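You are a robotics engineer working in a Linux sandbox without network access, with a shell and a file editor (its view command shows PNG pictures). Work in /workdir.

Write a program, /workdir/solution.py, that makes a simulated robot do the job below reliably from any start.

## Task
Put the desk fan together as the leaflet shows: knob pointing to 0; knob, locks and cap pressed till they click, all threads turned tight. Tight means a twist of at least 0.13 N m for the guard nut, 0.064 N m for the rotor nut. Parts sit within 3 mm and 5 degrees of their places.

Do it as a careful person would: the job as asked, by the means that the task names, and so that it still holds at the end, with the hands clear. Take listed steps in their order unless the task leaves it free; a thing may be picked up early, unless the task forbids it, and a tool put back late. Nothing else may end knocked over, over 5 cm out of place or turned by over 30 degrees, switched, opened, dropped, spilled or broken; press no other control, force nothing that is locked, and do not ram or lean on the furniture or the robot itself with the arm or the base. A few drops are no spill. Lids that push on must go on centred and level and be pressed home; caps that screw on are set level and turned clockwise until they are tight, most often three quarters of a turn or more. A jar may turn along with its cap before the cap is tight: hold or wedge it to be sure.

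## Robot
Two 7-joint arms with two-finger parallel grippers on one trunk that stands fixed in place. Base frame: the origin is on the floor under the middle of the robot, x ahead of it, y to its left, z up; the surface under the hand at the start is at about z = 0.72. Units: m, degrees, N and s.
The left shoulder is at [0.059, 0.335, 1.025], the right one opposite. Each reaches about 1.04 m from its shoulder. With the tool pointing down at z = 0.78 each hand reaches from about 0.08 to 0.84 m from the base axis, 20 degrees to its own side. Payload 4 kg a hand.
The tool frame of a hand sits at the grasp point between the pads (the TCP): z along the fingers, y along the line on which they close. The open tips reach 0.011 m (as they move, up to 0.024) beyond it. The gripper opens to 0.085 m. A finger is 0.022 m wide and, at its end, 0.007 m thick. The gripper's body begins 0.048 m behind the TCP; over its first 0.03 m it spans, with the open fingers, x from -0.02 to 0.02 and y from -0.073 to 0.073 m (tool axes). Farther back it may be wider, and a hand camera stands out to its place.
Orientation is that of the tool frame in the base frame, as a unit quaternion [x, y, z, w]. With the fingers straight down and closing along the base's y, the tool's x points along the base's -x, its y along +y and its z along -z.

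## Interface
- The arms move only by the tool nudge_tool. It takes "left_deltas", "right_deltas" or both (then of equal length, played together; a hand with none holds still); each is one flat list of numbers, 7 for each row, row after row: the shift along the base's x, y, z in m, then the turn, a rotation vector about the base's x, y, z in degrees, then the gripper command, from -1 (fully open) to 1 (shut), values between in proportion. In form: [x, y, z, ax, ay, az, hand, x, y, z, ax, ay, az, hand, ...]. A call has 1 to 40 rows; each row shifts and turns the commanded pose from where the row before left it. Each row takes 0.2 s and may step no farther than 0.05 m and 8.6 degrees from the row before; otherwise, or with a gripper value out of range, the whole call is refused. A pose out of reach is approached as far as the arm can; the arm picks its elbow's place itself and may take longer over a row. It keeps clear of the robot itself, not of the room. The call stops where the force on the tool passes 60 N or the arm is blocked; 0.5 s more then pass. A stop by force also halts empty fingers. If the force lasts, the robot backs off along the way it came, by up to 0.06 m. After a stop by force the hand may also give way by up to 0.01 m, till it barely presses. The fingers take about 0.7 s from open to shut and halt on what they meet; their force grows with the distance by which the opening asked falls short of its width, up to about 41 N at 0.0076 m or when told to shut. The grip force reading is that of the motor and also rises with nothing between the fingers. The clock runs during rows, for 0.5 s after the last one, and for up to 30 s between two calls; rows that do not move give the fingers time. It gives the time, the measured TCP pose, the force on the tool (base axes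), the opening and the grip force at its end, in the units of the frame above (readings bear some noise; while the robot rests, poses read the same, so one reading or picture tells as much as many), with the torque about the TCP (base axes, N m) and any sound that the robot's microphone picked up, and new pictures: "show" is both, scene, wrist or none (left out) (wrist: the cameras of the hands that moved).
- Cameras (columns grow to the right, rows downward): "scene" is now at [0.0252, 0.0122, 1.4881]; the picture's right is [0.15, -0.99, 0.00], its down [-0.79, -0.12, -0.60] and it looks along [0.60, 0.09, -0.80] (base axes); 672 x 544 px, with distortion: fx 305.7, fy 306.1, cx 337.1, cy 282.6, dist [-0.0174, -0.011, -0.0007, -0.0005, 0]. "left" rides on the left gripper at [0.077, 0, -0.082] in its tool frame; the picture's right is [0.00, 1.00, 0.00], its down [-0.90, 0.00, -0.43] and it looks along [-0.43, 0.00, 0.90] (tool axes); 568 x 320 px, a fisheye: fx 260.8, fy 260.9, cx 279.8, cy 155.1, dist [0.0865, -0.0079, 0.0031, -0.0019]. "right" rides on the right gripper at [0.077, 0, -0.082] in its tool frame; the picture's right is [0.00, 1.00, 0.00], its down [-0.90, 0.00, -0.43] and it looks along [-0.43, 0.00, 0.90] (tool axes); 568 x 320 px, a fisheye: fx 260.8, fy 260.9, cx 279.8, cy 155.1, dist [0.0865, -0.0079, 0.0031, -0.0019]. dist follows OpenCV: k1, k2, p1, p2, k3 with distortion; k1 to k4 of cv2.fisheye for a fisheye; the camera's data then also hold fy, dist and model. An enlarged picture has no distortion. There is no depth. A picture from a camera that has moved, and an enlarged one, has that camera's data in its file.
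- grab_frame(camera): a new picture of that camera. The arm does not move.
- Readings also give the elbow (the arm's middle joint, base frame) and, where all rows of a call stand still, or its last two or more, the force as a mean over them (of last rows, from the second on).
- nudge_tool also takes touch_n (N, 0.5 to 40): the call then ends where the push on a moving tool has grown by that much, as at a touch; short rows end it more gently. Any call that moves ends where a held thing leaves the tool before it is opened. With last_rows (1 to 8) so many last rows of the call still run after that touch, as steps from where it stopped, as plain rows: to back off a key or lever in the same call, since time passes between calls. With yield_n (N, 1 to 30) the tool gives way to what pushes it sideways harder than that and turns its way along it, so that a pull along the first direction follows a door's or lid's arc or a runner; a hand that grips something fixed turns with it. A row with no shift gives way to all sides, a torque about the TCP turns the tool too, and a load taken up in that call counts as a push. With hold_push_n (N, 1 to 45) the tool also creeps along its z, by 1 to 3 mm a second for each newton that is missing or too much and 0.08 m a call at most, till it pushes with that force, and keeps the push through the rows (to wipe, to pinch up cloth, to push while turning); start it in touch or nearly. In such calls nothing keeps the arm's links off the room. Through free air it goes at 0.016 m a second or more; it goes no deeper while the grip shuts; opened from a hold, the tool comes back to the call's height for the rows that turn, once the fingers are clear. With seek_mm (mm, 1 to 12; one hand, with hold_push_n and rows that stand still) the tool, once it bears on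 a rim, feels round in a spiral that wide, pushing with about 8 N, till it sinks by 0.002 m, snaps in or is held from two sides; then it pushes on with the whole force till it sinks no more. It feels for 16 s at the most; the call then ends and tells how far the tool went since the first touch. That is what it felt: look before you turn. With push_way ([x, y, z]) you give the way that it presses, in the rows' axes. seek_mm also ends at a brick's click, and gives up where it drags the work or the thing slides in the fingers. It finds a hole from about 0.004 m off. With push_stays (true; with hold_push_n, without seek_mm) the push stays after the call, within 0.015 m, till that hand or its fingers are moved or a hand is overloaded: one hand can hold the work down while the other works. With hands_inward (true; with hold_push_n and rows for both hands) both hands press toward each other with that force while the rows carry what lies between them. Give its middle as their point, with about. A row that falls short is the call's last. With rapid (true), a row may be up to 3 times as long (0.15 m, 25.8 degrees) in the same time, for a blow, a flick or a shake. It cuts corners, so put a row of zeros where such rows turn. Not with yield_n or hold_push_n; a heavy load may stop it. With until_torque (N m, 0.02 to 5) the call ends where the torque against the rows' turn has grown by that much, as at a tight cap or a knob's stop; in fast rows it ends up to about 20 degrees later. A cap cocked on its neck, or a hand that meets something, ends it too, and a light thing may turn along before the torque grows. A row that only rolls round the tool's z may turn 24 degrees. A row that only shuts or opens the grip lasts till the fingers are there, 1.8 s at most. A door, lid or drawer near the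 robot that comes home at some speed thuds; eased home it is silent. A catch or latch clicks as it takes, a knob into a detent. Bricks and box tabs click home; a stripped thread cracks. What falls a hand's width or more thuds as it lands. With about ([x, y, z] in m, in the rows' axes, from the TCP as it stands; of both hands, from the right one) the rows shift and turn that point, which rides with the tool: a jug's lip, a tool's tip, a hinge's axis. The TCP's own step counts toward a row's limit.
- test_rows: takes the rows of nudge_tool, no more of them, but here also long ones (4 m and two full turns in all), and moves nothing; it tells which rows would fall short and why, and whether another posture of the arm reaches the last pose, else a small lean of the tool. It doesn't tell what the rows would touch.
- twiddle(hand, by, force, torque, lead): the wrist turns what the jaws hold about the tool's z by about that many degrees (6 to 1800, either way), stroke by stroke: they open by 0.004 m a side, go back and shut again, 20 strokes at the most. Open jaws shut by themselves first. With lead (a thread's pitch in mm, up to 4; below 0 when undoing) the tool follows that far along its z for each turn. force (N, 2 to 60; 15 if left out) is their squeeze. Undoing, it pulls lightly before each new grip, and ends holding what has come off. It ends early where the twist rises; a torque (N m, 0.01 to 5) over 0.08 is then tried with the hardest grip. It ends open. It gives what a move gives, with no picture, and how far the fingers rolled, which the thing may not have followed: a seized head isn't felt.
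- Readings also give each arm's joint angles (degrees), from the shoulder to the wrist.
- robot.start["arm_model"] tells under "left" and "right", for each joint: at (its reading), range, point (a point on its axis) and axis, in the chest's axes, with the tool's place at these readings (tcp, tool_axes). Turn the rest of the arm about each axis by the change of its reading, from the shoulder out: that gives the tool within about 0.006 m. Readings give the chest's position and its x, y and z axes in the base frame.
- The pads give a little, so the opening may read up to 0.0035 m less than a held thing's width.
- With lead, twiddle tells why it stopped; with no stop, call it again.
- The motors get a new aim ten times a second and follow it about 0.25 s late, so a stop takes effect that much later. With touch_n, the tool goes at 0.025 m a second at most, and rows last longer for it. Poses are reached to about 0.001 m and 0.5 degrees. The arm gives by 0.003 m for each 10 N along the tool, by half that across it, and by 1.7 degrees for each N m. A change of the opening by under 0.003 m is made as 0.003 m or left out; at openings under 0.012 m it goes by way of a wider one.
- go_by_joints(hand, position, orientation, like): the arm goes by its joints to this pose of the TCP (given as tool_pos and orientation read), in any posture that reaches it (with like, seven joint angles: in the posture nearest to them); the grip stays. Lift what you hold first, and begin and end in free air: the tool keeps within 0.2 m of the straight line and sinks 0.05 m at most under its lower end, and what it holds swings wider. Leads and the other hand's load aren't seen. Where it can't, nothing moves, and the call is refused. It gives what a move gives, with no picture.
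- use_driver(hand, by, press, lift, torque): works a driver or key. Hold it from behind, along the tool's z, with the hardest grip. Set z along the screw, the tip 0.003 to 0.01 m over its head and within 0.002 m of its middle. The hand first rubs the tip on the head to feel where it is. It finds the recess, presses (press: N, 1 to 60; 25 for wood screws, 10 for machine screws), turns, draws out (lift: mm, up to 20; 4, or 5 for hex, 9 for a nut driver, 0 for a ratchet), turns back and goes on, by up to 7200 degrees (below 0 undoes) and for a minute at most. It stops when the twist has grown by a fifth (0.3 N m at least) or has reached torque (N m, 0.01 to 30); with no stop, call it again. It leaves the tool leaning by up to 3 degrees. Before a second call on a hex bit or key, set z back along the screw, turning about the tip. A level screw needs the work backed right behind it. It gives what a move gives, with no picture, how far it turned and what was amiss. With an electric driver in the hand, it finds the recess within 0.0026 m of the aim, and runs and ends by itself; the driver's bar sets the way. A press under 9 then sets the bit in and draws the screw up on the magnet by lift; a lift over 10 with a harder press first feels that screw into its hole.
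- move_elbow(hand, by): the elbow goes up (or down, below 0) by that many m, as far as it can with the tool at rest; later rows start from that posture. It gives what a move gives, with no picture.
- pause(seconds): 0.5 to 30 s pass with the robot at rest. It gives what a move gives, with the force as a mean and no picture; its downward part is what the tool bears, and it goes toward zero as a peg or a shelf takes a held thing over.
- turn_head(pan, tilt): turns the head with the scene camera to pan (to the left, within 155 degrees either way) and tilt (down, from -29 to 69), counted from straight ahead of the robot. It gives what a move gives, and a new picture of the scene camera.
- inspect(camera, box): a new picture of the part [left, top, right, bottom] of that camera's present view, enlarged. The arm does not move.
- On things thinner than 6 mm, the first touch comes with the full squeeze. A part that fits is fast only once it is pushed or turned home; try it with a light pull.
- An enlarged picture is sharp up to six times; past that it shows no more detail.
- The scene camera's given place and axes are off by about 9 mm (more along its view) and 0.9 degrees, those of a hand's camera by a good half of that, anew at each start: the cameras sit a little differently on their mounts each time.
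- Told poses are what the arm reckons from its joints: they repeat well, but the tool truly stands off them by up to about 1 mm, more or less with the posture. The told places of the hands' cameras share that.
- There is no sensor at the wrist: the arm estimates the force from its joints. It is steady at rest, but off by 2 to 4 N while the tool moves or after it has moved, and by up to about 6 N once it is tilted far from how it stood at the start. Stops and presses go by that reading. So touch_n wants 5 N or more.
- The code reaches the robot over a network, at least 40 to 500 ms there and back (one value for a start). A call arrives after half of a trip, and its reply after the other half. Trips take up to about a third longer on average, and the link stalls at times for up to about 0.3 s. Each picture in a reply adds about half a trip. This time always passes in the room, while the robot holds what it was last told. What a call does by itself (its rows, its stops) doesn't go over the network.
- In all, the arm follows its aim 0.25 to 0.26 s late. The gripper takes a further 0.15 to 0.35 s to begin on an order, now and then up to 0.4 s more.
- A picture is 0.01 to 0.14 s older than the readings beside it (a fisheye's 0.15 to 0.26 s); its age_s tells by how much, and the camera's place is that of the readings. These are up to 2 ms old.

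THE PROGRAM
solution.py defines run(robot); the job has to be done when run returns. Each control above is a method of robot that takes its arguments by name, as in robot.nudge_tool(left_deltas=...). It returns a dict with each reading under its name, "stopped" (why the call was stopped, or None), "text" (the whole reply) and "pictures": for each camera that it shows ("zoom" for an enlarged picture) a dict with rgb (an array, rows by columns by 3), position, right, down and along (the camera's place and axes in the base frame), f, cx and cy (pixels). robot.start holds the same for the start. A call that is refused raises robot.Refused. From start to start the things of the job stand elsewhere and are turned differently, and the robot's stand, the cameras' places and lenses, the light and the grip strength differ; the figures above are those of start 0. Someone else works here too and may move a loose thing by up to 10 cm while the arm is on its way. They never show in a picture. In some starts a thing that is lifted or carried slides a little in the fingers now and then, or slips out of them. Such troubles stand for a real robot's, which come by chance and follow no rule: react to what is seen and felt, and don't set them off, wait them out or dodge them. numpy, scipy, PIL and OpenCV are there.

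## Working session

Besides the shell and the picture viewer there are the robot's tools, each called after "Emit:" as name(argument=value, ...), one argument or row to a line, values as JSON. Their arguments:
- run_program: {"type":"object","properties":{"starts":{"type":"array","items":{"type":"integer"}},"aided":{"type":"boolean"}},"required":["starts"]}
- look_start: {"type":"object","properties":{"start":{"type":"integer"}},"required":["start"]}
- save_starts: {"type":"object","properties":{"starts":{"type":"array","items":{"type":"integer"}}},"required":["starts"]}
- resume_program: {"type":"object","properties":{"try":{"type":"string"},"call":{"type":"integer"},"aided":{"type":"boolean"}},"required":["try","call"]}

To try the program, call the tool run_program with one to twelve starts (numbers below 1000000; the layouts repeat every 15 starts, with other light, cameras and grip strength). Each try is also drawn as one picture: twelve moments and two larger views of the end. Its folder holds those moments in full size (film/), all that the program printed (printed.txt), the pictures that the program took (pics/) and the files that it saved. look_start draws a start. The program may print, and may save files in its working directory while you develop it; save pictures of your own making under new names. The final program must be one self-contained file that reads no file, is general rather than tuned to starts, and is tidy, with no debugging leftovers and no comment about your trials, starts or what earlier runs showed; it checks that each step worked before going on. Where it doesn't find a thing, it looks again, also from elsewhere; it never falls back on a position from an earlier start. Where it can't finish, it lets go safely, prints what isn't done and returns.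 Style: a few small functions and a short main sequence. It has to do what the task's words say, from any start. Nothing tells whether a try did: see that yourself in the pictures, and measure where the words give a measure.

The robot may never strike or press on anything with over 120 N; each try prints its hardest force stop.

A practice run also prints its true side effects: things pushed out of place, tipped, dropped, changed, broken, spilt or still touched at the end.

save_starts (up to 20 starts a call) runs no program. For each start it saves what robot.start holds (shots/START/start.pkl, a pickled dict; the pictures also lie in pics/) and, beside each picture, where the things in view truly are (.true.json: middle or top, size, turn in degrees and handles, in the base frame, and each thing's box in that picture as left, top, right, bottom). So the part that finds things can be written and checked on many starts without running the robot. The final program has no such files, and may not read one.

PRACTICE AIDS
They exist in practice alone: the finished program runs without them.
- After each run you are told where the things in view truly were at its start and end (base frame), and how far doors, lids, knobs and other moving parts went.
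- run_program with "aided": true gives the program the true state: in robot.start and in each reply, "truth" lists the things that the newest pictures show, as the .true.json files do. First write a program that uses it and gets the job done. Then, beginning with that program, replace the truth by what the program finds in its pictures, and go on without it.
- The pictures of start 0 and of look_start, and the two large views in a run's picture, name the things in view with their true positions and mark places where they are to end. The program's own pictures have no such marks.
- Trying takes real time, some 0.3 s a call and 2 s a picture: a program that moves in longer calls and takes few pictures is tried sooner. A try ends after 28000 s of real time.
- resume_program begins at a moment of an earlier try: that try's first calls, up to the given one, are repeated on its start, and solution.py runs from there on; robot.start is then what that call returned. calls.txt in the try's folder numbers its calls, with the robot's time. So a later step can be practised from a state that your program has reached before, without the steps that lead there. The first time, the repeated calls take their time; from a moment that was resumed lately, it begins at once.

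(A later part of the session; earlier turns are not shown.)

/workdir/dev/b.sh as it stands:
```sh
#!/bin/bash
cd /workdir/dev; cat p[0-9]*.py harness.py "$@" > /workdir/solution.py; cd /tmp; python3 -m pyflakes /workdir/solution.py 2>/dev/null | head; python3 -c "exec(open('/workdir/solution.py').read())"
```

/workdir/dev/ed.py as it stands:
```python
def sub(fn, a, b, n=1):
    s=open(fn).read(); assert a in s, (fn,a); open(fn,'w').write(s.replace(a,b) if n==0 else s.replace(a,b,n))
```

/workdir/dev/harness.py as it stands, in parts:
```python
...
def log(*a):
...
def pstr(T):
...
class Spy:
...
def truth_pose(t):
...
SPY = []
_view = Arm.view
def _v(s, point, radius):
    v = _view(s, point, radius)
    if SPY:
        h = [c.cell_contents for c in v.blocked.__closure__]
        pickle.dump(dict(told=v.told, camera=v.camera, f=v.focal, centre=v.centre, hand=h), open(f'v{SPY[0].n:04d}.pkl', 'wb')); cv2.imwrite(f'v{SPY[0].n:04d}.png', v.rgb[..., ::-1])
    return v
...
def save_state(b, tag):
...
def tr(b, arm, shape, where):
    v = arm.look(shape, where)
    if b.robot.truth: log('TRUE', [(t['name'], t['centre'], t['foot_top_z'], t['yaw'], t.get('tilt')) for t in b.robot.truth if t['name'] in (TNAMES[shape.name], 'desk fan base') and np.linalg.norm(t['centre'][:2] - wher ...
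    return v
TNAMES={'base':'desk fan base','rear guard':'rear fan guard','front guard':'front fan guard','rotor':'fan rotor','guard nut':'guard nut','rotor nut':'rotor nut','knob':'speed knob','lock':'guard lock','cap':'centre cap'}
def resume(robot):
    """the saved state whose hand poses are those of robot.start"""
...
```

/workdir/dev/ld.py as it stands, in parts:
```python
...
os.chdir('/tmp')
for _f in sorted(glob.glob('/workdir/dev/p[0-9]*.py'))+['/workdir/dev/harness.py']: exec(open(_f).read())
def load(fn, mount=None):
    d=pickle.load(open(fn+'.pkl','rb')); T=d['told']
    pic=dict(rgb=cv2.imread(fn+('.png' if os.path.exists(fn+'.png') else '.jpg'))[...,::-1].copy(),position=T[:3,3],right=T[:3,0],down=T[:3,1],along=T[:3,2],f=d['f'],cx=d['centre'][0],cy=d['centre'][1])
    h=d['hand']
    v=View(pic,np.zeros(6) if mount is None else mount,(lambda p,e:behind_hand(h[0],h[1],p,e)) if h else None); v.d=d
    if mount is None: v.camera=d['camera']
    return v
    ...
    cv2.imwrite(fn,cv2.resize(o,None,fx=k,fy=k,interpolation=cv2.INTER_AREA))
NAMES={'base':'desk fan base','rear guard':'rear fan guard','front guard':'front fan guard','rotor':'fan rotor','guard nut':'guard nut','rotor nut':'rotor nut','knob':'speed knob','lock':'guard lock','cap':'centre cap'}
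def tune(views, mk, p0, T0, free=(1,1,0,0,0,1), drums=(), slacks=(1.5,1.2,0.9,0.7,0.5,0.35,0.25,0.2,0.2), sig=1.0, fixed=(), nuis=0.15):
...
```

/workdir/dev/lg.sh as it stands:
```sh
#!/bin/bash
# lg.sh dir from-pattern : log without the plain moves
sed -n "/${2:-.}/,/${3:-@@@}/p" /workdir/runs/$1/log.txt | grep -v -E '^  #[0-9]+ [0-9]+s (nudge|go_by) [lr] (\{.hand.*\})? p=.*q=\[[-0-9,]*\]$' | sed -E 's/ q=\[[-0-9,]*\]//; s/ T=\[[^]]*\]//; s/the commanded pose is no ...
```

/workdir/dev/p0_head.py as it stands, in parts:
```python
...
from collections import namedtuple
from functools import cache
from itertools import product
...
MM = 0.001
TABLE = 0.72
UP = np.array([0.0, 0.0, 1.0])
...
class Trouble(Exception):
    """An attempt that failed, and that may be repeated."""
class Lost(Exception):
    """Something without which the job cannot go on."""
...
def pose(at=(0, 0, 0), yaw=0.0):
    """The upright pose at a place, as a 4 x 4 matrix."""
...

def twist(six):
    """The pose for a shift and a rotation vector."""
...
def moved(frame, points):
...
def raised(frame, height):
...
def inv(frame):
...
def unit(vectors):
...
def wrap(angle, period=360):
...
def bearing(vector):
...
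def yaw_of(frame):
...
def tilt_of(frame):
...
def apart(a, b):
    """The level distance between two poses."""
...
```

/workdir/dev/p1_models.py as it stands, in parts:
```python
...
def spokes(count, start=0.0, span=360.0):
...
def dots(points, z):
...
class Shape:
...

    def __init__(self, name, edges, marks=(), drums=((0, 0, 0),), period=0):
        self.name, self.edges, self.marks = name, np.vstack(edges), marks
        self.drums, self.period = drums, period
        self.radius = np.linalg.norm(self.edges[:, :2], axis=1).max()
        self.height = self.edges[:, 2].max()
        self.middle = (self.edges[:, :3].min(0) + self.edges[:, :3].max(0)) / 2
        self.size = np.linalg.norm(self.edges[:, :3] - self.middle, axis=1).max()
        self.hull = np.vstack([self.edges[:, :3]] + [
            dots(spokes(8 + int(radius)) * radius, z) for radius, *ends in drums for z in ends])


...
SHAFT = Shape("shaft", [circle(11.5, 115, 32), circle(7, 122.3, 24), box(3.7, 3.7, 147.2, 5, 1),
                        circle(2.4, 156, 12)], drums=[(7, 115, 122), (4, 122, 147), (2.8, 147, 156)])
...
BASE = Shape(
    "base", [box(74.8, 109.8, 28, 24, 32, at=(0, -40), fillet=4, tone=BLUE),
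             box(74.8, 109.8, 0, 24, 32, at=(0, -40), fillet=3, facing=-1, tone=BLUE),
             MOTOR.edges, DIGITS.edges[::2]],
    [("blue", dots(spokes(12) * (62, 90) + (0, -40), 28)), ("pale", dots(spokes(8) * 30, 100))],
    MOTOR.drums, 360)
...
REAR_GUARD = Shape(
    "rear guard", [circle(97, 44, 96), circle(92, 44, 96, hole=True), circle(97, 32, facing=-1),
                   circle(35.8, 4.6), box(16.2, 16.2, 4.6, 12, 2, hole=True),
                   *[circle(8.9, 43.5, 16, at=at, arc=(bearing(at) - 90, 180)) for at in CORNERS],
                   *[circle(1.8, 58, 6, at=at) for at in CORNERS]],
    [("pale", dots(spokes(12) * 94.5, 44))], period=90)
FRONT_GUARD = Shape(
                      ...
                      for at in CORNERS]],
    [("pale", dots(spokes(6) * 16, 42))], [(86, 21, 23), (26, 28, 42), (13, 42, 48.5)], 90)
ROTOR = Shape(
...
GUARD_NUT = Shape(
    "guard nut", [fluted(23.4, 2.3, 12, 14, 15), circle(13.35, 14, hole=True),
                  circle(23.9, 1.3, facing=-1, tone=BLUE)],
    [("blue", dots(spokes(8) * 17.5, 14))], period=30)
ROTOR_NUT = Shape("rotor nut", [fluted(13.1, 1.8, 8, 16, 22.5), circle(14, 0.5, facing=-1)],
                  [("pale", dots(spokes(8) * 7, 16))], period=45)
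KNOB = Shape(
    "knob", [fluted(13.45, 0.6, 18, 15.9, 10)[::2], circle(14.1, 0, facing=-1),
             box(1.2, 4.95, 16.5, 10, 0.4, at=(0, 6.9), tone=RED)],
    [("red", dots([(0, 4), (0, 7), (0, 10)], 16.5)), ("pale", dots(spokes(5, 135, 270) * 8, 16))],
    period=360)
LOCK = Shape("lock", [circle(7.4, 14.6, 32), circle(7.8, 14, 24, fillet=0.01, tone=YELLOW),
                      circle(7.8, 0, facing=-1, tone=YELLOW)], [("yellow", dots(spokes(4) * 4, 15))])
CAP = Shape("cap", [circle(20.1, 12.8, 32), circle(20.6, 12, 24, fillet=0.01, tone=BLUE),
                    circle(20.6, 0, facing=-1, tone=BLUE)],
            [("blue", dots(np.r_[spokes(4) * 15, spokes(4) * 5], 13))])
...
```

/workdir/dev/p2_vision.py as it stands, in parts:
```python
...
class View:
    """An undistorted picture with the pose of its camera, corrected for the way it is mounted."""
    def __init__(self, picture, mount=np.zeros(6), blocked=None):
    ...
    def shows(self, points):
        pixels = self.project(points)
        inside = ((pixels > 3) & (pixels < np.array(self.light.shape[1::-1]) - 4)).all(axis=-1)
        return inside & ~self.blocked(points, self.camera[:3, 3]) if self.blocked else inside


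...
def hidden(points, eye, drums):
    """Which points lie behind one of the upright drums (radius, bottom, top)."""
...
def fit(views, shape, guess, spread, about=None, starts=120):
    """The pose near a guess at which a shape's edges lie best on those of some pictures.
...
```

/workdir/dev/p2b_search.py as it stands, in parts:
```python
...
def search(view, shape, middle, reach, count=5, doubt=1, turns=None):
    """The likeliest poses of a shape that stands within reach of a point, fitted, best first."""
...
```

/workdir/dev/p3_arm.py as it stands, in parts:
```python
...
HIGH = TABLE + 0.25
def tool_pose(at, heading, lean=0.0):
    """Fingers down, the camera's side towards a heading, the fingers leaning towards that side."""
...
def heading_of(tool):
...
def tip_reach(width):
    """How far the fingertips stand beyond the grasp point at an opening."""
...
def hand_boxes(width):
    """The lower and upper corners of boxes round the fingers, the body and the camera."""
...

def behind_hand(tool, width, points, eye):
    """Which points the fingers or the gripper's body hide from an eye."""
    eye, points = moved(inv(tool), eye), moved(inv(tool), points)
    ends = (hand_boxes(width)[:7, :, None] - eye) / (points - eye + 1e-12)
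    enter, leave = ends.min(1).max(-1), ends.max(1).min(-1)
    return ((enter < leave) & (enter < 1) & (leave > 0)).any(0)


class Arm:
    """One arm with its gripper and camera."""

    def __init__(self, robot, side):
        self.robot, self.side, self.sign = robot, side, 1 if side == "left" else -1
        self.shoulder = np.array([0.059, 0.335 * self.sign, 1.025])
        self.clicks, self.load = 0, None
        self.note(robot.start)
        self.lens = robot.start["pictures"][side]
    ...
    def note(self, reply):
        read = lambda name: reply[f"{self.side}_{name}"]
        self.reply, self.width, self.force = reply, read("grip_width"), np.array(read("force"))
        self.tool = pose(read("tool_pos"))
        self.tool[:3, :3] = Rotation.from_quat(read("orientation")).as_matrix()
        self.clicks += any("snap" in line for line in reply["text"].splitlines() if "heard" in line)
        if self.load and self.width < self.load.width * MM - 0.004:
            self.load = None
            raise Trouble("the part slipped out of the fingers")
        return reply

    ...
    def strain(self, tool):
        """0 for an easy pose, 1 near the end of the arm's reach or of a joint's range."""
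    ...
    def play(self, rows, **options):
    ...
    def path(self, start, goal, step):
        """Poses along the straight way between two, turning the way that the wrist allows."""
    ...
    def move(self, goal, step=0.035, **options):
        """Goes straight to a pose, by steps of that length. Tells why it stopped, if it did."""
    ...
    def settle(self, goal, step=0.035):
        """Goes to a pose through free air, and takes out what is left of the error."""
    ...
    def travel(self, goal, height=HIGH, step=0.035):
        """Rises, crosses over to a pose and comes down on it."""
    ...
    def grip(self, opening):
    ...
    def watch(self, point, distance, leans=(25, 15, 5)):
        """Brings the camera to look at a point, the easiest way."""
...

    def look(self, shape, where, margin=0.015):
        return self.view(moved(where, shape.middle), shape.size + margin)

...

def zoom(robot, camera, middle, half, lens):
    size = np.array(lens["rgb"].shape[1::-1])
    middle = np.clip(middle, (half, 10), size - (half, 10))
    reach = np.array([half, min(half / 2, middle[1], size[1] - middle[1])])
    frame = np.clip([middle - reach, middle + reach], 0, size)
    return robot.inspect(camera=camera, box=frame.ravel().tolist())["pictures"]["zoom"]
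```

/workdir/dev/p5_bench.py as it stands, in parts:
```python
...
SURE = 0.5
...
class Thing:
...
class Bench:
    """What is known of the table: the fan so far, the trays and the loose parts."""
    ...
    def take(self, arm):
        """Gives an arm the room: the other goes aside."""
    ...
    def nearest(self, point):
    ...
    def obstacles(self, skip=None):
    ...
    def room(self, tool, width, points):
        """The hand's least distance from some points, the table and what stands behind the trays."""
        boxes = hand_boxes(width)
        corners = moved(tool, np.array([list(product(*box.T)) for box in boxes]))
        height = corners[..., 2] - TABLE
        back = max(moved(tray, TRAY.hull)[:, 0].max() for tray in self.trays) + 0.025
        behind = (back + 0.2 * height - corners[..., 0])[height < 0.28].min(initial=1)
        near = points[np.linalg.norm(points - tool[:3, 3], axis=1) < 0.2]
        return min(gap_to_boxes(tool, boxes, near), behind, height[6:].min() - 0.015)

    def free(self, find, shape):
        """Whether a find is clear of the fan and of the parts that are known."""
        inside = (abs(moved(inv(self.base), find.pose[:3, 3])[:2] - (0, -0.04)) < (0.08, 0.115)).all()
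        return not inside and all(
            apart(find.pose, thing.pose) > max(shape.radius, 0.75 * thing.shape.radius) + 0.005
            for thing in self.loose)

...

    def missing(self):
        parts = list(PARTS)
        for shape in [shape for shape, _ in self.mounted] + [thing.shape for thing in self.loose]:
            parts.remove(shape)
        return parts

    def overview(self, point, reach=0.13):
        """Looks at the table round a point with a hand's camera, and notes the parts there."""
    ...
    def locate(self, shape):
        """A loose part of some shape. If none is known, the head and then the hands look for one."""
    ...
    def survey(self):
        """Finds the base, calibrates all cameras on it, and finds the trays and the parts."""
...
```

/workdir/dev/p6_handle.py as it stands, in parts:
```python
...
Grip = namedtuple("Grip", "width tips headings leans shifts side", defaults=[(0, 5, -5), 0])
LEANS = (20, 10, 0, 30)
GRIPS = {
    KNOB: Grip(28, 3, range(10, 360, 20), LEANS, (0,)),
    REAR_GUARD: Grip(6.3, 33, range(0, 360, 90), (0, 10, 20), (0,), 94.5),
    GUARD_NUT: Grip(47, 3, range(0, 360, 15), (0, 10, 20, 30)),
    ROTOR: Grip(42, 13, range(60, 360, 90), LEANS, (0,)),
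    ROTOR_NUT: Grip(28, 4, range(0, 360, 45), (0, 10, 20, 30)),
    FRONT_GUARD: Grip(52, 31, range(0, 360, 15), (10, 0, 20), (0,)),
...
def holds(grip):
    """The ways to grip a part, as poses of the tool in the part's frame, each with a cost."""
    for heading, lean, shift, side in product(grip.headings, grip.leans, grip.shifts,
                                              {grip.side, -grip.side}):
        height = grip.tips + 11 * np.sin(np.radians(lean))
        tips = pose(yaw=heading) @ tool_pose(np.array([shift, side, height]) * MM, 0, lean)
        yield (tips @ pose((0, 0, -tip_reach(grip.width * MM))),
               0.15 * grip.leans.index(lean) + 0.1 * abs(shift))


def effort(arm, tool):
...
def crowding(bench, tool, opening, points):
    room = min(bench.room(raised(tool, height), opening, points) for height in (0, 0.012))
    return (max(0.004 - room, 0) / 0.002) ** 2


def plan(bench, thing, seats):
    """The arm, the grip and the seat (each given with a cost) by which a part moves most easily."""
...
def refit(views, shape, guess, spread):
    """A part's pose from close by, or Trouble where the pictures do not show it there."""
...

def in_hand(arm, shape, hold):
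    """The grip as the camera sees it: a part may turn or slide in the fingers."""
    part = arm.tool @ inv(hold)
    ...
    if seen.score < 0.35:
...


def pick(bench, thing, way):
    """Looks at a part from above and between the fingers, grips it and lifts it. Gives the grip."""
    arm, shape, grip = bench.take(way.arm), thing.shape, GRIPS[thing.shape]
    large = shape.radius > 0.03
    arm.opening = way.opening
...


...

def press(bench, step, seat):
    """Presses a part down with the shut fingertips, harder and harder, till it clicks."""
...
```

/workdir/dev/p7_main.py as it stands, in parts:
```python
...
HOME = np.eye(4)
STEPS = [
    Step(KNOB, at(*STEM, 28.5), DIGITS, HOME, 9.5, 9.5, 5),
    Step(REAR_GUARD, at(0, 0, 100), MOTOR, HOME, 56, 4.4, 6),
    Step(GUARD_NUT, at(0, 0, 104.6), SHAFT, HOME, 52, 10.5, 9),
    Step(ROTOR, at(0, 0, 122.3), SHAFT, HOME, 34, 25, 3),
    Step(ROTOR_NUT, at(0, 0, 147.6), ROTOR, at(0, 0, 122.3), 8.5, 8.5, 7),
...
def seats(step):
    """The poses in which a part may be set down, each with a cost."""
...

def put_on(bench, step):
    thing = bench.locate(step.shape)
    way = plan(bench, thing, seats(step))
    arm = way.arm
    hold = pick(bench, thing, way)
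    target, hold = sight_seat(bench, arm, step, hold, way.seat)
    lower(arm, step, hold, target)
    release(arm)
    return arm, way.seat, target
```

```bash
cd /workdir/dev; cat > lay.py <<'E'
exec(open('/workdir/dev/ld.py').read())
import json
def layout(k):
    T=[]
    for c in ('scene','left','right'):
        for t in json.load(open(f'/workdir/shots/{k}/pics/000_{c}.true.json'))['things']:
            if 'foot_top_z' in t and not any(u['name']==t['name'] and u['centre']==t['centre'] for u in T): T.append(t)
    return T
E
cat > /tmp/a.py <<'E'
exec(open('/workdir/dev/lay.py').read())
for k in range(15):
    T=layout(k); b=truth_pose([t for t in T if t['name']=='desk fan base'][0])
    print(k,[ (n[:7],[int(apart(truth_pose(t),b)*1000) for t in T if t['name']==m]) for n,m in NAMES.items() if n!='base'].__str__().replace("'",'').replace(', ',',').replace('(','').replace(')',''), [t['name'] for t in T if np.hypot(t['centre'][0]-0.62,t['centre'][1]/1.6)<0.36 and t['name'] not in NAMES.values() and 'tray' not in t['name'] and 'leaflet' not in t['name']])
E
python3 /tmp/a.py
```

```text
0 [rear gu,[262],front g,[308],rotor,[297],guard n,[166],rotor n,[204],knob,[279],lock,[214,324,411,372],cap,[367]] []
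1 [rear gu,[223],front g,[318],rotor,[294],guard n,[168],rotor n,[223],knob,[272],lock,[452,328,357,390],cap,[432]] []
2 [rear gu,[291],front g,[257],rotor,[384],guard n,[256],rotor n,[308],knob,[301],lock,[313,239,281,267],cap,[383]] []
3 [rear gu,[238],front g,[285],rotor,[296],guard n,[166],rotor n,[215],knob,[260],lock,[314,262,330,429],cap,[357]] []
4 [rear gu,[246],front g,[283],rotor,[312],guard n,[183],rotor n,[233],knob,[205],lock,[274,317,308,365],cap,[391]] ['screwdriver']
5 [rear gu,[246],front g,[304],rotor,[310],guard n,[181],rotor n,[230],knob,[259],lock,[232,455,434,285],cap,[417]] []
6 [rear gu,[268],front g,[301],rotor,[310],guard n,[179],rotor n,[219],knob,[241],lock,[284,325,263,360],cap,[337]] ['screwdriver']
7 [rear gu,[312],front g,[221],rotor,[365],guard n,[234],rotor n,[270],knob,[229],lock,[168,238,369,316],cap,[344]] []
8 [rear gu,[228],front g,[303],rotor,[305],guard n,[179],rotor n,[234],knob,[329],lock,[438,264,301,353],cap,[417]] []
9 [rear gu,[301],front g,[317],rotor,[288],guard n,[164],rotor n,[175],knob,[263],lock,[210,288,292,241],cap,[391]] ['screwdriver']
10 [rear gu,[232],front g,[310],rotor,[323],guard n,[199],rotor n,[256],knob,[374],lock,[284,341,285,433],cap,[458]] []
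11 [rear gu,[293],front g,[247],rotor,[376],guard n,[248],rotor n,[297],knob,[266],lock,[388,276,384,355],cap,[356]] []
12 [rear gu,[295],front g,[250],rotor,[371],guard n,[241],rotor n,[288],knob,[210],lock,[248,282,321,393],cap,[343]] []
13 [rear gu,[280],front g,[306],rotor,[293],guard n,[163],rotor n,[191],knob,[259],lock,[235,268,319,387],cap,[398]] ['screwdriver']
14 [rear gu,[299],front g,[258],rotor,[345],guard n,[214],rotor n,[250],knob,[173],lock,[379,230,282,334],cap,[366]] ['screwdriver']
```

```bash
cd /workdir/dev; python3 - <<'E'
exec(open('ed.py').read())
sub('p1_models.py','def __init__(self, name, edges, marks=(), drums=((0, 0, 0),), period=0):','def __init__(self, name, edges, marks=(), drums=((0, 0, 0),), period=0, wires=()):')
sub('p1_models.py','''        self.hull = np.vstack([self.edges[:, :3]] + [
            dots(spokes(8 + int(radius)) * radius, z) for radius, *ends in drums for z in ends])
''','''        self.hull = np.vstack([self.edges[:, :3]] + [dots(spokes(8 + int(radius)) * radius, z)
                                                     for radius, *ends in (*drums, *wires) for z in ends])
''')
sub('p1_models.py','[(86, 21, 23), (26, 28, 42), (13, 42, 48.5)], 90)','[(26, 28, 42), (13, 42, 48.5)], 90,\n    [(92, 15), (85, 24), (70, 29), (55, 30), (40, 30)])')
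sub('p1_models.py','[("pale", dots(spokes(12) * 94.5, 44))], period=90)','[("pale", dots(spokes(12) * 94.5, 44))], period=90, wires=[(92, 20), (85, 9), (72, 4), (54, 3)])')
sub('p2_vision.py','return inside & ~self.blocked(points, self.camera[:3, 3]) if self.blocked else inside','return inside & ~self.blocked(points) if self.blocked else inside')
s=open('p3_arm.py').read()
i=s.index('def behind_hand'); j=s.index('class Arm')
s=s[:i]+'''def behind_hand(tool, width, points, eye):
    """Which points the fingers or the gripper's body hide from an eye."""
    eye, points = moved(inv(tool), eye), moved(inv(tool), points)
    ends = (hand_boxes(width)[:7, :, None] - eye) / (points - eye + 1e-12)
    enter, leave = ends.min(1).max(-1), ends.max(1).min(-1)
    return ((enter < leave) & (enter < 1) & (leave > 0)).any(0)


Load = namedtuple("Load", "shape hold width")


'''+s[j:]
i=s.index('    def look(self'); j=s.index('def zoom(')
s=s[:i]+'''    def unseen(self, tool, width, load, points):
        """Which points are hidden from the camera by the hand and its load, or out of its view."""
        camera = tool @ self.eye
        local = moved(inv(camera), points)
        out = behind_hand(tool, width, points, camera[:3, 3])
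        if load:
            part, drum = load.hold @ inv(tool), (load.shape.radius / MM, 0, load.shape.height / MM)
            out |= hidden(moved(part, points), moved(part, camera[:3, 3]), [drum])
        return out | (abs(local[:, 1]) > 0.62 * np.hypot(local[:, 0], local[:, 2]))

    def look(self, shape, where, held=False):
        return self.view(moved(where, shape.middle), shape.size + 0.015, held)

    def view(self, point, radius, held=False):
        """An enlarged picture of the surroundings of a point, or of the part that is held."""
        lens, local = self.lens, moved(inv(self.tool @ self.eye @ twist(self.mount)), point)
        angle = np.arctan2(np.linalg.norm(local[:2]), local[2])
        bent = angle * np.polyval([*lens["dist"][::-1], 1], angle ** 2)
        middle = lens["f"] * bent * unit(local[:2]) + (lens["cx"], lens["cy"])
        half = np.clip(lens["f"] * np.arctan(radius / np.linalg.norm(local)), 35, 190)
        return View(zoom(self.robot, self.side, middle, half, lens), self.mount,
                    partial(self.unseen, self.tool, self.width, None if held else self.load))


'''+s[j:]
s=s.replace("if self.load and self.width < self.load.width * MM - 0.004:","if self.load and self.width < self.load.width - 0.004:")
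open('p3_arm.py','w').write(s)
sub('p0_head.py','from functools import cache','from functools import cache, partial')
sub('harness.py',"h = [c.cell_contents for c in v.blocked.__closure__]","h = (s.tool, s.width)")
sub('harness.py',"def _v(s, point, radius):\n    v = _view(s, point, radius)","def _v(s, point, radius, held=False):\n    v = _view(s, point, radius, held)")
sub('ld.py',"(lambda p,e:behind_hand(h[0],h[1],p,e)) if h else None","(lambda p:behind_hand(h[0],h[1],p,T[:3,3])) if h else None")
sub('p5_bench.py','''    def free(self''','''    def headroom(self, tool, width, points):
        """The least room that the hand has on its way up from a pose."""
        return min(self.room(raised(tool, height), width, points)
                   for height in (0, 0.012, 0.03, 0.06, 0.09, 0.12))

    def free(self''')
sub('p5_bench.py','''        near = points[np.linalg.norm(points - tool[:3, 3], axis=1) < 0.2]
''','''        near = points[(np.linalg.norm(points - tool[:3, 3], axis=1) < 0.22)
                      & (points[:, 2] > corners[..., 2].min() - 0.02)]
''')
s=open('p6_handle.py').read()
s=s.replace('''    room = min(bench.room(raised(tool, height), opening, points) for height in (0, 0.012))
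    return (max(0.004 - room, 0) / 0.002) ** 2''','''    return (max(0.004 - bench.headroom(tool, opening, points), 0) / 0.002) ** 2''')
s=s.replace("GUARD_NUT: Grip(47, 3, range(0, 360, 15), (0, 10, 20, 30))","GUARD_NUT: Grip(47, 3, range(0, 360, 15), (0, 10, -10, 20, 30, -20))")
s=s.replace("ROTOR_NUT: Grip(28, 4, range(0, 360, 45), (0, 10, 20, 30))","ROTOR_NUT: Grip(28, 4, range(0, 360, 45), (0, 10, -10, 20, 30, -20))")
s=s.replace("height = grip.tips + 11 * np.sin(np.radians(lean))","height = grip.tips + 11 * abs(np.sin(np.radians(lean)))")
i=s.index('def in_hand'); j=s.index('def press(')
s=s[:i]+'''def check_hold(arm):
    """Measures the part in the hand: it may turn or slide between the fingers."""
    shape, part = arm.load.shape, arm.tool @ inv(arm.load.hold)
    grasp = pose(moved(arm.tool, (0, 0, 0.015)), heading_of(arm.tool))
    spread = (1, 0.7, 0.7, 3 if shape is REAR_GUARD else 0.5, 2, 5 * (0 < shape.period))
    seen = fit([arm.look(shape, part, held=True)], shape, part, spread, grasp)
    if seen.score < 0.4:
        raise Trouble(f"the {shape.name} does not sit well in the fingers")
    arm.load = arm.load._replace(hold=inv(seen.pose) @ arm.tool)


def viewpoint(bench, arm, tool, shape, where):
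    """A free pose near another, and turned alike, from which the camera sees a shape well."""
    points, marks = bench.obstacles(), moved(where, shape.edges[::3, :3])

    def cost(goal):
        ray = unit((goal @ arm.eye)[:3, 3] - moved(where, shape.middle))
        return (np.linalg.norm(goal - tool) + 0.3 * arm.unseen(goal, arm.width, arm.load, marks).mean()
                + 0.12 * np.linalg.norm(ray[:2]) + 0.05 * arm.strain(goal) ** 2)

    goals = [pose(moved(pose(yaw=heading_of(tool)), shift) * MM) @ tool for shift in product(
        (0, -20, -40, -70, -100, -140), (0, -40, 40, -90, 90), (0, 30, 70))]
    for goal in sorted(goals, key=cost):
        if all(bench.headroom(way, arm.opening + arm.width * bool(arm.load), points) > 0.008
               for way in arm.path(tool, goal, 0.02)[1:]) and arm.strain(goal) < 1:
            return goal
    return tool


def pick(bench, thing, way):
    """Looks at a part from above and between the fingers, grips it and lifts it."""
    arm, shape, width = bench.take(way.arm), thing.shape, GRIPS[thing.shape].width * MM
    tilt = [0.5 * (shape.radius > 0.03)] * 2
    arm.opening = way.opening
    arm.travel(viewpoint(bench, arm, raised(thing.pose @ way.hold, 0.07), shape, thing.pose))
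    first = arm.look(shape, thing.pose)
    thing.pose = refit([first], shape, thing.pose, (3, 3, 1, *tilt, 4))
    goal = thing.pose @ way.hold
    arm.move(raised(goal, 0.07))
    if arm.move(raised(goal, 0.02), 5 * MM, touch_n=8) or arm.move(goal, 3 * MM, touch_n=7):
        raise Trouble(f"something is in the way to the {shape.name}")
    thing.pose = refit([first, arm.look(shape, thing.pose)], shape, thing.pose, (1, 1, 2, *tilt, 1))
    hold = inv(thing.pose) @ arm.tool
    arm.grip(0)
    if abs(arm.width - width) > 0.003:
        raise Trouble(f"the fingers missed the {shape.name}")
    bench.loose.remove(thing)
    arm.load = Load(shape, hold, arm.width)
    arm.move(raised(arm.tool, 0.03), 0.01)
    check_hold(arm)
    overhang = shape.radius + 0.125 - apart(thing.pose, bench.base)
    if overhang > 0 and len(bench.mounted) > 1:
        arm.move(pose([*overhang * unit((thing.pose - bench.base)[:2, 3]), 0]) @ arm.tool, 0.01)


# ---------------------------------------------------------------- setting it down

Step = namedtuple("Step", "shape seat landmark frame clear gate rest")


def at(x, y, z, yaw=0):
    return pose(np.array([x, y, z]) * MM, yaw)


def sight_seat(bench, arm, step, seat):
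    """Carries a part to where the camera sees past it to its seat. Gives the seat's pose."""
    mark, target = bench.base @ step.frame, bench.base @ seat
    above = raised(target, (step.clear + 10) * MM) @ arm.load.hold
    goal = viewpoint(bench, arm, above, step.landmark, mark)
    arm.travel(goal, max(bench.obstacles()[:, 2].max() + 0.02 + arm.load.hold[2, 3], goal[2, 3]), 0.02)
    check_hold(arm)
    seen = fit([arm.look(step.landmark, mark)], step.landmark, mark, (2, 2, 0.7, 0, 0, 0.7),
               pose(moved(mark, step.landmark.middle)))
    if seen.score < 0.4:
        raise Trouble("the fan is not where it was")
    return seen.pose @ inv(mark) @ target


def lower(arm, step, target):
    """Lowers a part on its seat. Where it lands too high, it tries beside that place."""
    hold = arm.load.hold
    arm.move(raised(target, (step.clear + 10) * MM) @ hold, 0.015)
    for shift in ((0, 0), (1, 0), (-1, 0), (0, 1), (0, -1), (2, 0), (-2, 0)):
        aim = pose(moved(pose(yaw=heading_of(arm.tool)), (*shift, 0)) * MM) @ target
        for height in (step.gate + 5, step.gate + 2, -2):
            if arm.move(raised(aim, height * MM) @ hold, 2 * MM, touch_n=6):
                break
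        height = (arm.tool @ inv(hold) - target)[2, 3] / MM
        log(f'landed {step.shape.name} {shift} {height:.1f} off {((arm.tool @ inv(hold) - aim)[:2, 3] / MM).round(1)}')  #DBG
        if height < step.rest:
            return
        arm.move(raised(arm.tool, 5 * MM))
    raise Trouble(f"the {step.shape.name} does not go on")


def release(arm):
    arm.load = None
    arm.grip(arm.width + 7 * MM)


'''+s[j:]
open('p6_handle.py','w').write(s)
sub('p7_main.py','''    hold = pick(bench, thing, way)
    target, hold = sight_seat(bench, arm, step, hold, way.seat)
    lower(arm, step, hold, target)''','''    pick(bench, thing, way)
    target = sight_seat(bench, arm, step, way.seat)
    lower(arm, step, target)''')
E
./b.sh e10.py
```

```text
(no output)
```

Emit:
resume_program(
  try="014_start20",
  call=138,
  aided=true,
)

```text
start 20: the program ran to its end; ended at 507 s after 35 calls; force stops 0; side effects: none; picture: runs/016_start20/film.png
truly, at the start (base frame, m): desk fan base middle [0.585, 0.096, 0.798], turned -32.0 degrees; rear fan guard middle [0.552, 0.37, 0.753], turned -90.0 degrees; fan rotor middle [0.75, 0.405, 0.737], turned -45.0 degrees; front fan guard middle [0.552, -0.17, 0.748], turned -90.0 degrees; speed knob middle [0.771, -0.071, 0.732], turned -45.0 degrees; guard nut middle [0.705, 0.282, 0.731], turned -90.0 degrees; rotor nut middle [0.78, 0.282, 0.732], turned -90.0 degrees; guard lock middle [0.673, -0.093, 0.731], turned -166.0 degrees; guard lock middle [0.756, -0.3, 0.727], turned -129.0 degrees; guard lock middle [0.615, -0.304, 0.727], turned 111.0 degrees; guard lock middle [0.718, -0.133, 0.731], turned -70.0 degrees; centre cap middle [0.796, -0.242, 0.73], turned 153.0 degrees; guard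 draining tray middle [0.64, -0.17, 0.726], turned -90.0 degrees; rotor draining tray middle [0.64, 0.37, 0.726], turned -90.0 degrees
truly, at the end (base frame, m): desk fan base middle [0.585, 0.097, 0.798], turned -32.0 degrees; rear fan guard middle [0.606, 0.131, 0.849], turned -122.0 degrees; fan rotor middle [0.75, 0.405, 0.737], turned -45.0 degrees; front fan guard middle [0.552, -0.17, 0.748], turned -90.0 degrees; speed knob middle [0.542, 0.027, 0.757], turned -32.0 degrees; guard nut middle [0.606, 0.131, 0.832], turned 175.0 degrees; rotor nut middle [0.78, 0.282, 0.732], turned -90.0 degrees; guard lock middle [0.673, -0.093, 0.731], turned -166.0 degrees; guard lock middle [0.756, -0.3, 0.727], turned -129.0 degrees; guard lock middle [0.615, -0.304, 0.727], turned 111.0 degrees; guard lock middle [0.718, -0.133, 0.731], turned -70.0 degrees; centre cap middle [0.796, -0.242, 0.73], turned 153.0 degrees; rotor draining tray middle [0.64, 0.37, 0.726], turned -90.0 degrees; guard draining tray middle [0.64, -0.17, 0.726], turned -90.0 degrees; cabinet top panel middle [0.534, -0.715, 0.74], turned -94.0 degrees; desk fan leaflet middle [0.984, -0.077, 0.853], turned -85.0 degrees
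truly, parts that move: left teal door pivot pin slides from 0 (shut) to 8 (open) mm: -0 at the start, -0 to -0 on the way, -0 at the end
```

```bash
W=420 /workdir/dev/lg.sh 016_start20 | sed 's/ tilt (0.0,0.0)//g'
```

```text
resumed ((0.0010000000000000564), '/workdir/runs/014_start20/state_s1.pkl')
plan guard nut cost 0.38 left open 61 lean 0 roll 80 4 strain 0.22 0.00 room 7.6 4.1 seat yaw -60
fit f0141_01_guardnut 0.86 (705.1,282.3,723.9) yaw 0.0 moved [0.2, -0.1, -0.1] 0.0
  #143 274s nudge l {'touch_n': 8} p=[705.0,283.1,768.1] h=75.1 F=[0.2,-1.4,1.3] w=61.2 g=0.2
  #144 276s nudge l {'touch_n': 7} p=[705.4,281.9,748.2] h=75.1 F=[0.8,0.0,2.3] w=61.2 g=0.0
fit f0145_02_guardnut 0.74 (705.0,282.3,723.9) yaw 0.1 moved [-0.1, 0.0, -0.1] 0.0
fit f0148_03_guardnut 0.74 (704.8,282.9,754.3) yaw 0.1 tilt (-0.1,-0.3) moved [-0.1, 0.6, -0.2] 0.1
fit f0152_04_guardnut 0.77 (567.2,139.4,886.2) yaw -91.6 tilt (0.3,-0.3) moved [-0.3, -0.8, -0.1] -0.0
fit f0153_05_shaft 0.61 (606.4,129.9,720.0) yaw -31.6 moved [-0.0, 0.9, 0.0] -0.0
  #155 296s nudge l {'touch_n': 6} p=[606.6,130.4,865.8] h=-16.8 F=[0.2,0.2,1.7] w=46.4 g=44.3
  #156 297s nudge l {'touch_n': 6} p=[605.6,130.3,861.7] h=-16.8 F=[0.5,-0.3,2.1] w=46.4 g=44.4
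  #157 299s nudge l {'touch_n': 6} p=[606.0,130.4,857.7] h=-16.8 F=[-0.4,-0.1,2.5] w=46.4 g=44.2 stopped in row 6 (left hand): the force on the tool changed by as much as was asked; the commanded pose now lies on the row's line, as far along as the tool got
landed guard nut (0, 0) 8.5 off [0.1 0.3]
TRUE [('desk fan base', [0.585, 0.096, 0.798], [0.72, 0.876], -32.0, 0), ('guard nut', [0.606, 0.13, 0.84], [0.833, 0.847], 178.0, 0)]
TRUE [('desk fan base', [0.585, 0.096, 0.798], [0.72, 0.876], -32.0, 0), ('guard nut', [0.606, 0.13, 0.84], [0.833, 0.847], 178.0, 0)]
fit f0160_06_guardnut 0.74 (606.2,130.1,833.4) yaw -91.8 tilt (-0.4,0.3) moved [-0.2, 0.3, 3.8] -0.2
  #162 327s twidd l {'hand': 'left','by': 360,'force': 15,'torque': 0.16,'lead': 1.5} p=[605.7,130.5,858.8] h=159.9 F=[-0.5,0.2,0.8] w=69.4 g=0.1 fingers rolled: 360.0 strokes: 3
['stopped', 'text', 't', 'chest position', 'chest axes', 'head pan, tilt', 'fingers rolled', 'strokes', 'truth', 'pictures']
TRUE [('desk fan base', [0.585, 0.096, 0.798], [0.72, 0.876], -32.0, 0), ('guard nut', [0.606, 0.13, 0.839], [0.832, 0.846], 177.0, 0)]
fit f0163_07_guardnut 0.71 (605.5,130.3,830.9) yaw -93.1 tilt (-0.6,0.3) moved [-0.7, 0.1, -2.5] -1.3
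nut (-0.3,-0.9,6.3) yaw -1.4 tilt (-0.2,-0.7)
  #164 361s twidd l {'hand': 'left','by': 360,'force': 15,'torque': 0.16,'lead': 1.5} p=[606.0,130.6,857.1] h=159.9 F=[-0.2,-0.1,1.0] w=69.4 g=0.2 fingers rolled: 360.0 strokes: 3
['stopped', 'text', 't', 'chest position', 'chest axes', 'head pan, tilt', 'fingers rolled', 'strokes', 'truth', 'pictures']
TRUE [('desk fan base', [0.585, 0.096, 0.798], [0.72, 0.876], -32.0, 0), ('guard nut', [0.606, 0.13, 0.837], [0.83, 0.844], 176.0, 0)]
fit f0165_08_guardnut 0.77 (605.4,130.3,830.0) yaw -93.8 tilt (-0.2,0.2) moved [-0.1, 0.1, -0.9] -0.8
nut (-0.4,-1.0,5.4) yaw -2.2 tilt (-0.2,-0.2)
  #166 395s twidd l {'hand': 'left','by': 360,'force': 15,'torque': 0.16,'lead': 1.5} p=[606.0,130.5,856.2] h=159.7 F=[-0.3,-0.5,1.2] w=69.4 g=0.0 fingers rolled: 360.0 strokes: 3
['stopped', 'text', 't', 'chest position', 'chest axes', 'head pan, tilt', 'fingers rolled', 'strokes', 'truth', 'pictures']
TRUE [('desk fan base', [0.585, 0.096, 0.798], [0.72, 0.876], -32.0, 0), ('guard nut', [0.606, 0.13, 0.836], [0.829, 0.843], 176.0, 0)]
fit f0167_09_guardnut 0.77 (605.3,130.5,828.7) yaw -94.1 tilt (-0.1,0.1) moved [-0.1, 0.2, -1.4] -0.3
nut (-0.6,-1.1,4.1) yaw -2.4 tilt (-0.1,-0.1)
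  #168 429s twidd l {'hand': 'left','by': 360,'force': 15,'torque': 0.16,'lead': 1.5} p=[606.0,130.4,855.8] h=159.8 F=[0.9,-0.1,1.3] w=68.3 g=0.1 fingers rolled: 360.0 strokes: 3
['stopped', 'text', 't', 'chest position', 'chest axes', 'head pan, tilt', 'fingers rolled', 'strokes', 'truth', 'pictures']
TRUE [('desk fan base', [0.585, 0.096, 0.798], [0.72, 0.876], -31.0, 0), ('guard nut', [0.606, 0.13, 0.835], [0.828, 0.842], 176.0, 0)]
fit f0169_10_guardnut 0.75 (605.5,130.8,827.5) yaw -94.3 tilt (-0.0,0.2) moved [0.1, 0.3, -1.1] -0.2
nut (-0.9,-1.0,2.9) yaw -2.7 tilt (-0.2,-0.0)
  #170 463s twidd l {'hand': 'left','by': 360,'force': 15,'torque': 0.16,'lead': 1.5} p=[606.3,130.7,854.3] h=159.7 F=[0.1,-0.6,1.8] w=68.3 g=0.0 fingers rolled: 360.0 strokes: 3
['stopped', 'text', 't', 'chest position', 'chest axes', 'head pan, tilt', 'fingers rolled', 'strokes', 'truth', 'pictures']
TRUE [('desk fan base', [0.585, 0.096, 0.798], [0.72, 0.876], -31.0, 0), ('guard nut', [0.606, 0.13, 0.833], [0.826, 0.84], 175.0, 0)]
fit f0171_11_guardnut 0.77 (605.3,130.6,825.6) yaw -94.4 tilt (-0.1,-0.0) moved [-0.2, -0.2, -2.0] -0.1
nut (-0.6,-1.1,1.0) yaw -2.7 tilt (0.0,-0.1)
  #172 506s twidd l {'hand': 'left','by': 360,'force': 15,'torque': 0.16,'lead': 1.5} p=[606.5,130.9,853.9] h=-140.7 F=[0.4,-0.8,1.4] w=68.3 g=0.1 fingers rolled: 323.0 strokes: 4 stopped: the twist at the wrist rose to the torque asked for
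['stopped', 'text', 't', 'chest position', 'chest axes', 'head pan, tilt', 'fingers rolled', 'strokes', 'truth', 'pictures']
TRUE [('desk fan base', [0.585, 0.097, 0.798], [0.72, 0.876], -32.0, 0), ('guard nut', [0.606, 0.131, 0.832], [0.825, 0.839], 175.0, 0)]
fit f0173_12_guardnut 0.76 (605.4,130.5,824.6) yaw -95.4 tilt (0.1,0.0) moved [0.1, -0.1, -1.0] -1.0
nut (-0.6,-1.0,-0.0) yaw -3.7 tilt (-0.1,0.1)
=== nut call 173 t=506
```

```bash
cd /workdir/dev; python3 - <<'E'
exec(open('ed.py').read())
sub('p5_bench.py','''    def missing(self):''','''    def find_fan(self, arm):
        """Looks at the fan from above: it may have been pushed or turned."""
        guards = [(shape, seat) for shape, seat in self.mounted if shape.radius > 0.1]
        shape, seat = guards[-1] if guards else (BASE, pose())
        where = self.base @ seat
        self.take(arm).watch(moved(where, shape.middle), 0.3)
        seen = fit([arm.look(shape, where)], shape, where, (3, 3, 0.5, 0, 0, 2))
        if seen.score < SURE:
            seen = search(arm.view(where[:3, 3], 0.25), shape, where[:3, 3], 0.12,
                          turns=[yaw_of(where) + turn for turn in range(-42, 43, 6)])[0]
        if seen.score < SURE:
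            raise Lost("the fan is nowhere to be seen")
        base = seen.pose @ inv(seat)
        self.base = pose([*base[:2, 3], TABLE], yaw_of(base))

    def missing(self):''')
sub('p6_handle.py','''    if overhang > 0 and len(bench.mounted) > 1:''','''    if overhang > 0 and len(bench.mounted) > 1 and thing.pose[2, 3] < TABLE + 0.06:''')
sub('p6_handle.py','''    bench.loose.remove(thing)
    arm.load''','''    bench.loose.remove(thing)
    arm.origin = arm.tool
    arm.load''')
s=open('p6_handle.py').read(); i=s.index('def release(')
s=s[:i]+'''def release(arm):
    """Lets go. Gives the pose in which the part then lies."""
    shape, part = arm.load.shape, arm.tool @ inv(arm.load.hold)
    arm.load = None
    arm.grip(arm.width + 7 * MM)
    return refit([arm.look(shape, part)], shape, part, (1, 1, 2, 2, 2, 3))


def press(bench, shape, where):
    """Presses a part down with the shut fingertips, harder and harder, till it clicks."""
    top, points = moved(where, (0, 0, shape.height)), bench.obstacles()

    def cost(way):
        arm, tool = way
        return (effort(arm, tool) + (180 - tilt_of(tool)) / 40 + (apart(arm.tool, tool) > 0.1) / 2
                + crowding(bench, raised(tool, 0.005), 0, points))

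    arm, tool = min(((arm, tool_pose(top, bearing(top - arm.shoulder) + roll, lean)
                      @ pose((0.01 * (lean > 0), 0, -tip_reach(0))))
                     for arm in bench.arms for roll in (0, -40, 40) for lean in LEANS), key=cost)
    bench.take(arm).travel(raised(tool, 0.02), HIGH)
    arm.grip(0)
    arm.settle(raised(tool, 0.01))
    free, clicks = arm.force[2], arm.clicks
    arm.move(raised(tool, -0.004), 2 * MM, touch_n=6)
    log(f'touch {shape.name} {(arm.tool - tool)[2, 3] / MM:.1f} lean {180 - tilt_of(tool):.0f}')  #DBG
    for _ in range(30):
        push = arm.force[2] - free
        if arm.clicks > clicks or push > 49:
            break
        arm.play([[0, 0, -(2 if push < 35 else 1) * MM, 0, 0, 0], [0] * 6])
    log(f'pressed {shape.name} {(arm.tool - tool)[2, 3] / MM:.1f} {push:.0f} N clicks {arm.clicks - clicks}')  #DBG
    arm.move(raised(arm.tool, 0.035), 0.006)
    if arm.clicks == clicks:
        raise Trouble(f"the {shape.name} does not click")
    return arm


THREADS = {GUARD_NUT: (1.5, 0.19), ROTOR_NUT: (1.0, 0.1)}


def tighten(bench, shape, where, target):
    """Spins a nut down its thread till the twist rises."""
    grip, (pitch, torque) = GRIPS[shape], THREADS[shape]
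    tips = np.r_[target[:2, 3], where[2, 3] + (grip.tips + 1) * MM]
    arm = bench.nearest(tips)
    if apart(arm.tool, target) > 0.03 or tilt_of(arm.tool) < 177:
        tool = tool_pose(tips + UP * tip_reach(grip.width * MM), bearing(tips - arm.shoulder))
        bench.take(arm).travel(raised(tool, 0.03))
        arm.grip((grip.width + 12) * MM)
        arm.move(tool, 3 * MM, touch_n=7)
    arm.settle(tool_pose(tips + UP * tip_reach(grip.width * MM), heading_of(arm.tool)))
    for _ in range(3):
        if arm.note(bench.robot.twiddle(hand=arm.side, by=1440, torque=torque, lead=pitch))["stopped"]:
            break
    arm.opening = arm.width
    seen = refit([arm.look(shape, target)], shape, target, (0.7, 0.7, 3, 1, 1, 15))
    log('tightened', pstr(inv(target) @ seen))  #DBG
    if (seen - target)[2, 3] > 2 * MM or "torque" not in (arm.reply["stopped"] or ""):
        raise Trouble(f"the {shape.name} does not get tight")
    return arm
'''
open('p6_handle.py','w').write(s)
s=open('p7_main.py').read(); i=s.index('def put_on(')
s=s[:i]+'''def put_on(bench, step):
    """One attempt at a step."""
    shape, thing = step.shape, bench.locate(step.shape)
    way = plan(bench, thing, seats(step))
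    arm = way.arm
    pick(bench, thing, way)
    target = sight_seat(bench, arm, step, way.seat)
    lower(arm, step, target)
    where = release(arm)
    error = inv(target) @ where
    log('released', shape.name, pstr(error))  #DBG
    tr(bench, arm, shape, where)  #DBG
    pointer = wrap(yaw_of(way.seat @ error)) if shape is KNOB else 0
    if error[2, 3] > (2.2 * MM if shape.radius > 0.1 else (step.rest + 2) * MM) or tilt_of(error) > (1.3 if shape.radius > 0.1 else 6) or abs(pointer) > 2.5:
        bench.loose.append(Thing(shape, where))
        raise Trouble(f"the {shape.name} does not sit right")
    if shape in THREADS:
        arm = tighten(bench, shape, where, target)
    elif shape in (KNOB, LOCK, CAP):
        arm = press(bench, shape, where)
    bench.mounted.append((shape, way.seat))
    bench.find_fan(arm)
    tr(bench, arm, shape, where)  #DBG


def recover(bench):
    """Lays a part that is still held back where it came from, and lifts the hands clear."""
    for arm in bench.arms:
        if arm.load:
            shape = arm.load.shape
            arm.travel(raised(arm.origin, 0.015), HIGH + 0.03, 0.02)
            arm.move(raised(arm.origin, -0.002), 2 * MM, touch_n=6)
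            bench.loose.append(Thing(shape, release(arm)))
        if arm.tool[2, 3] < HIGH - 0.01:
            arm.grip(max(arm.opening, arm.width + 8 * MM))
            arm.travel(arm.tool @ pose(), HIGH) if False else arm.move(raised(arm.tool, HIGH - arm.tool[2, 3]), 0.02)
'''
s=s.replace("arm.travel(arm.tool @ pose(), HIGH) if False else ","")
s=s.replace("Step(GUARD_NUT, at(0, 0, 104.6), SHAFT, HOME, 52, 10.5, 9)","Step(GUARD_NUT, at(0, 0, 104.6), SHAFT, HOME, 52, 10.5, 9.8)")
open('p7_main.py','w').write(s)
sub('harness.py',"if b.robot.truth: log('TRUE', [(t['name'], t['centre'], t['foot_top_z'], t['yaw'], t.get('tilt')) for t in b.robot.truth if t['name'] in (TNAMES[shape.name], 'desk fan base') and np.linalg.norm(t['centre'][:2] - where[:2, 3]) < 0.2])",
"if b.robot.truth: log('TRUE', *[(t['name'][-9:], t['centre'][:2], t['foot_top_z'][0], t['yaw'], t.get('tilt')) for t in b.robot.truth if t['name'] == 'desk fan base' or t['name'] == TNAMES[shape.name] and np.linalg.norm(t['centre'][:2] - where[:2, 3]) < 0.05])")
E
cat > e11.py <<'E'
def run(robot):
    if robot.start.get('t', 0) > 0: b = resume(robot)
    else:
        robot = Spy(robot); SPY.append(robot)
        b = Bench(robot); b.survey(); save_state(b, 'survey')
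    for k, step in list(enumerate(STEPS))[len(b.mounted):]:
        for attempt in range(3):
            try:
                put_on(b, step)
                break
            except Trouble as e:
                log('TROUBLE', e); print(k, e, 'call', b.robot.n)
                recover(b)
                b.find_fan(b.nearest(b.base[:3, 3]))
                for t in [t for t in b.loose if t.shape is step.shape and t.pose[2, 3] < TABLE + 0.01][:1]: b.overview(t.pose[:3, 3])
        else: return
        save_state(b, f's{k}')
    b.take(None); print('done')
E
./b.sh e11.py
```

```text
(no output)
```

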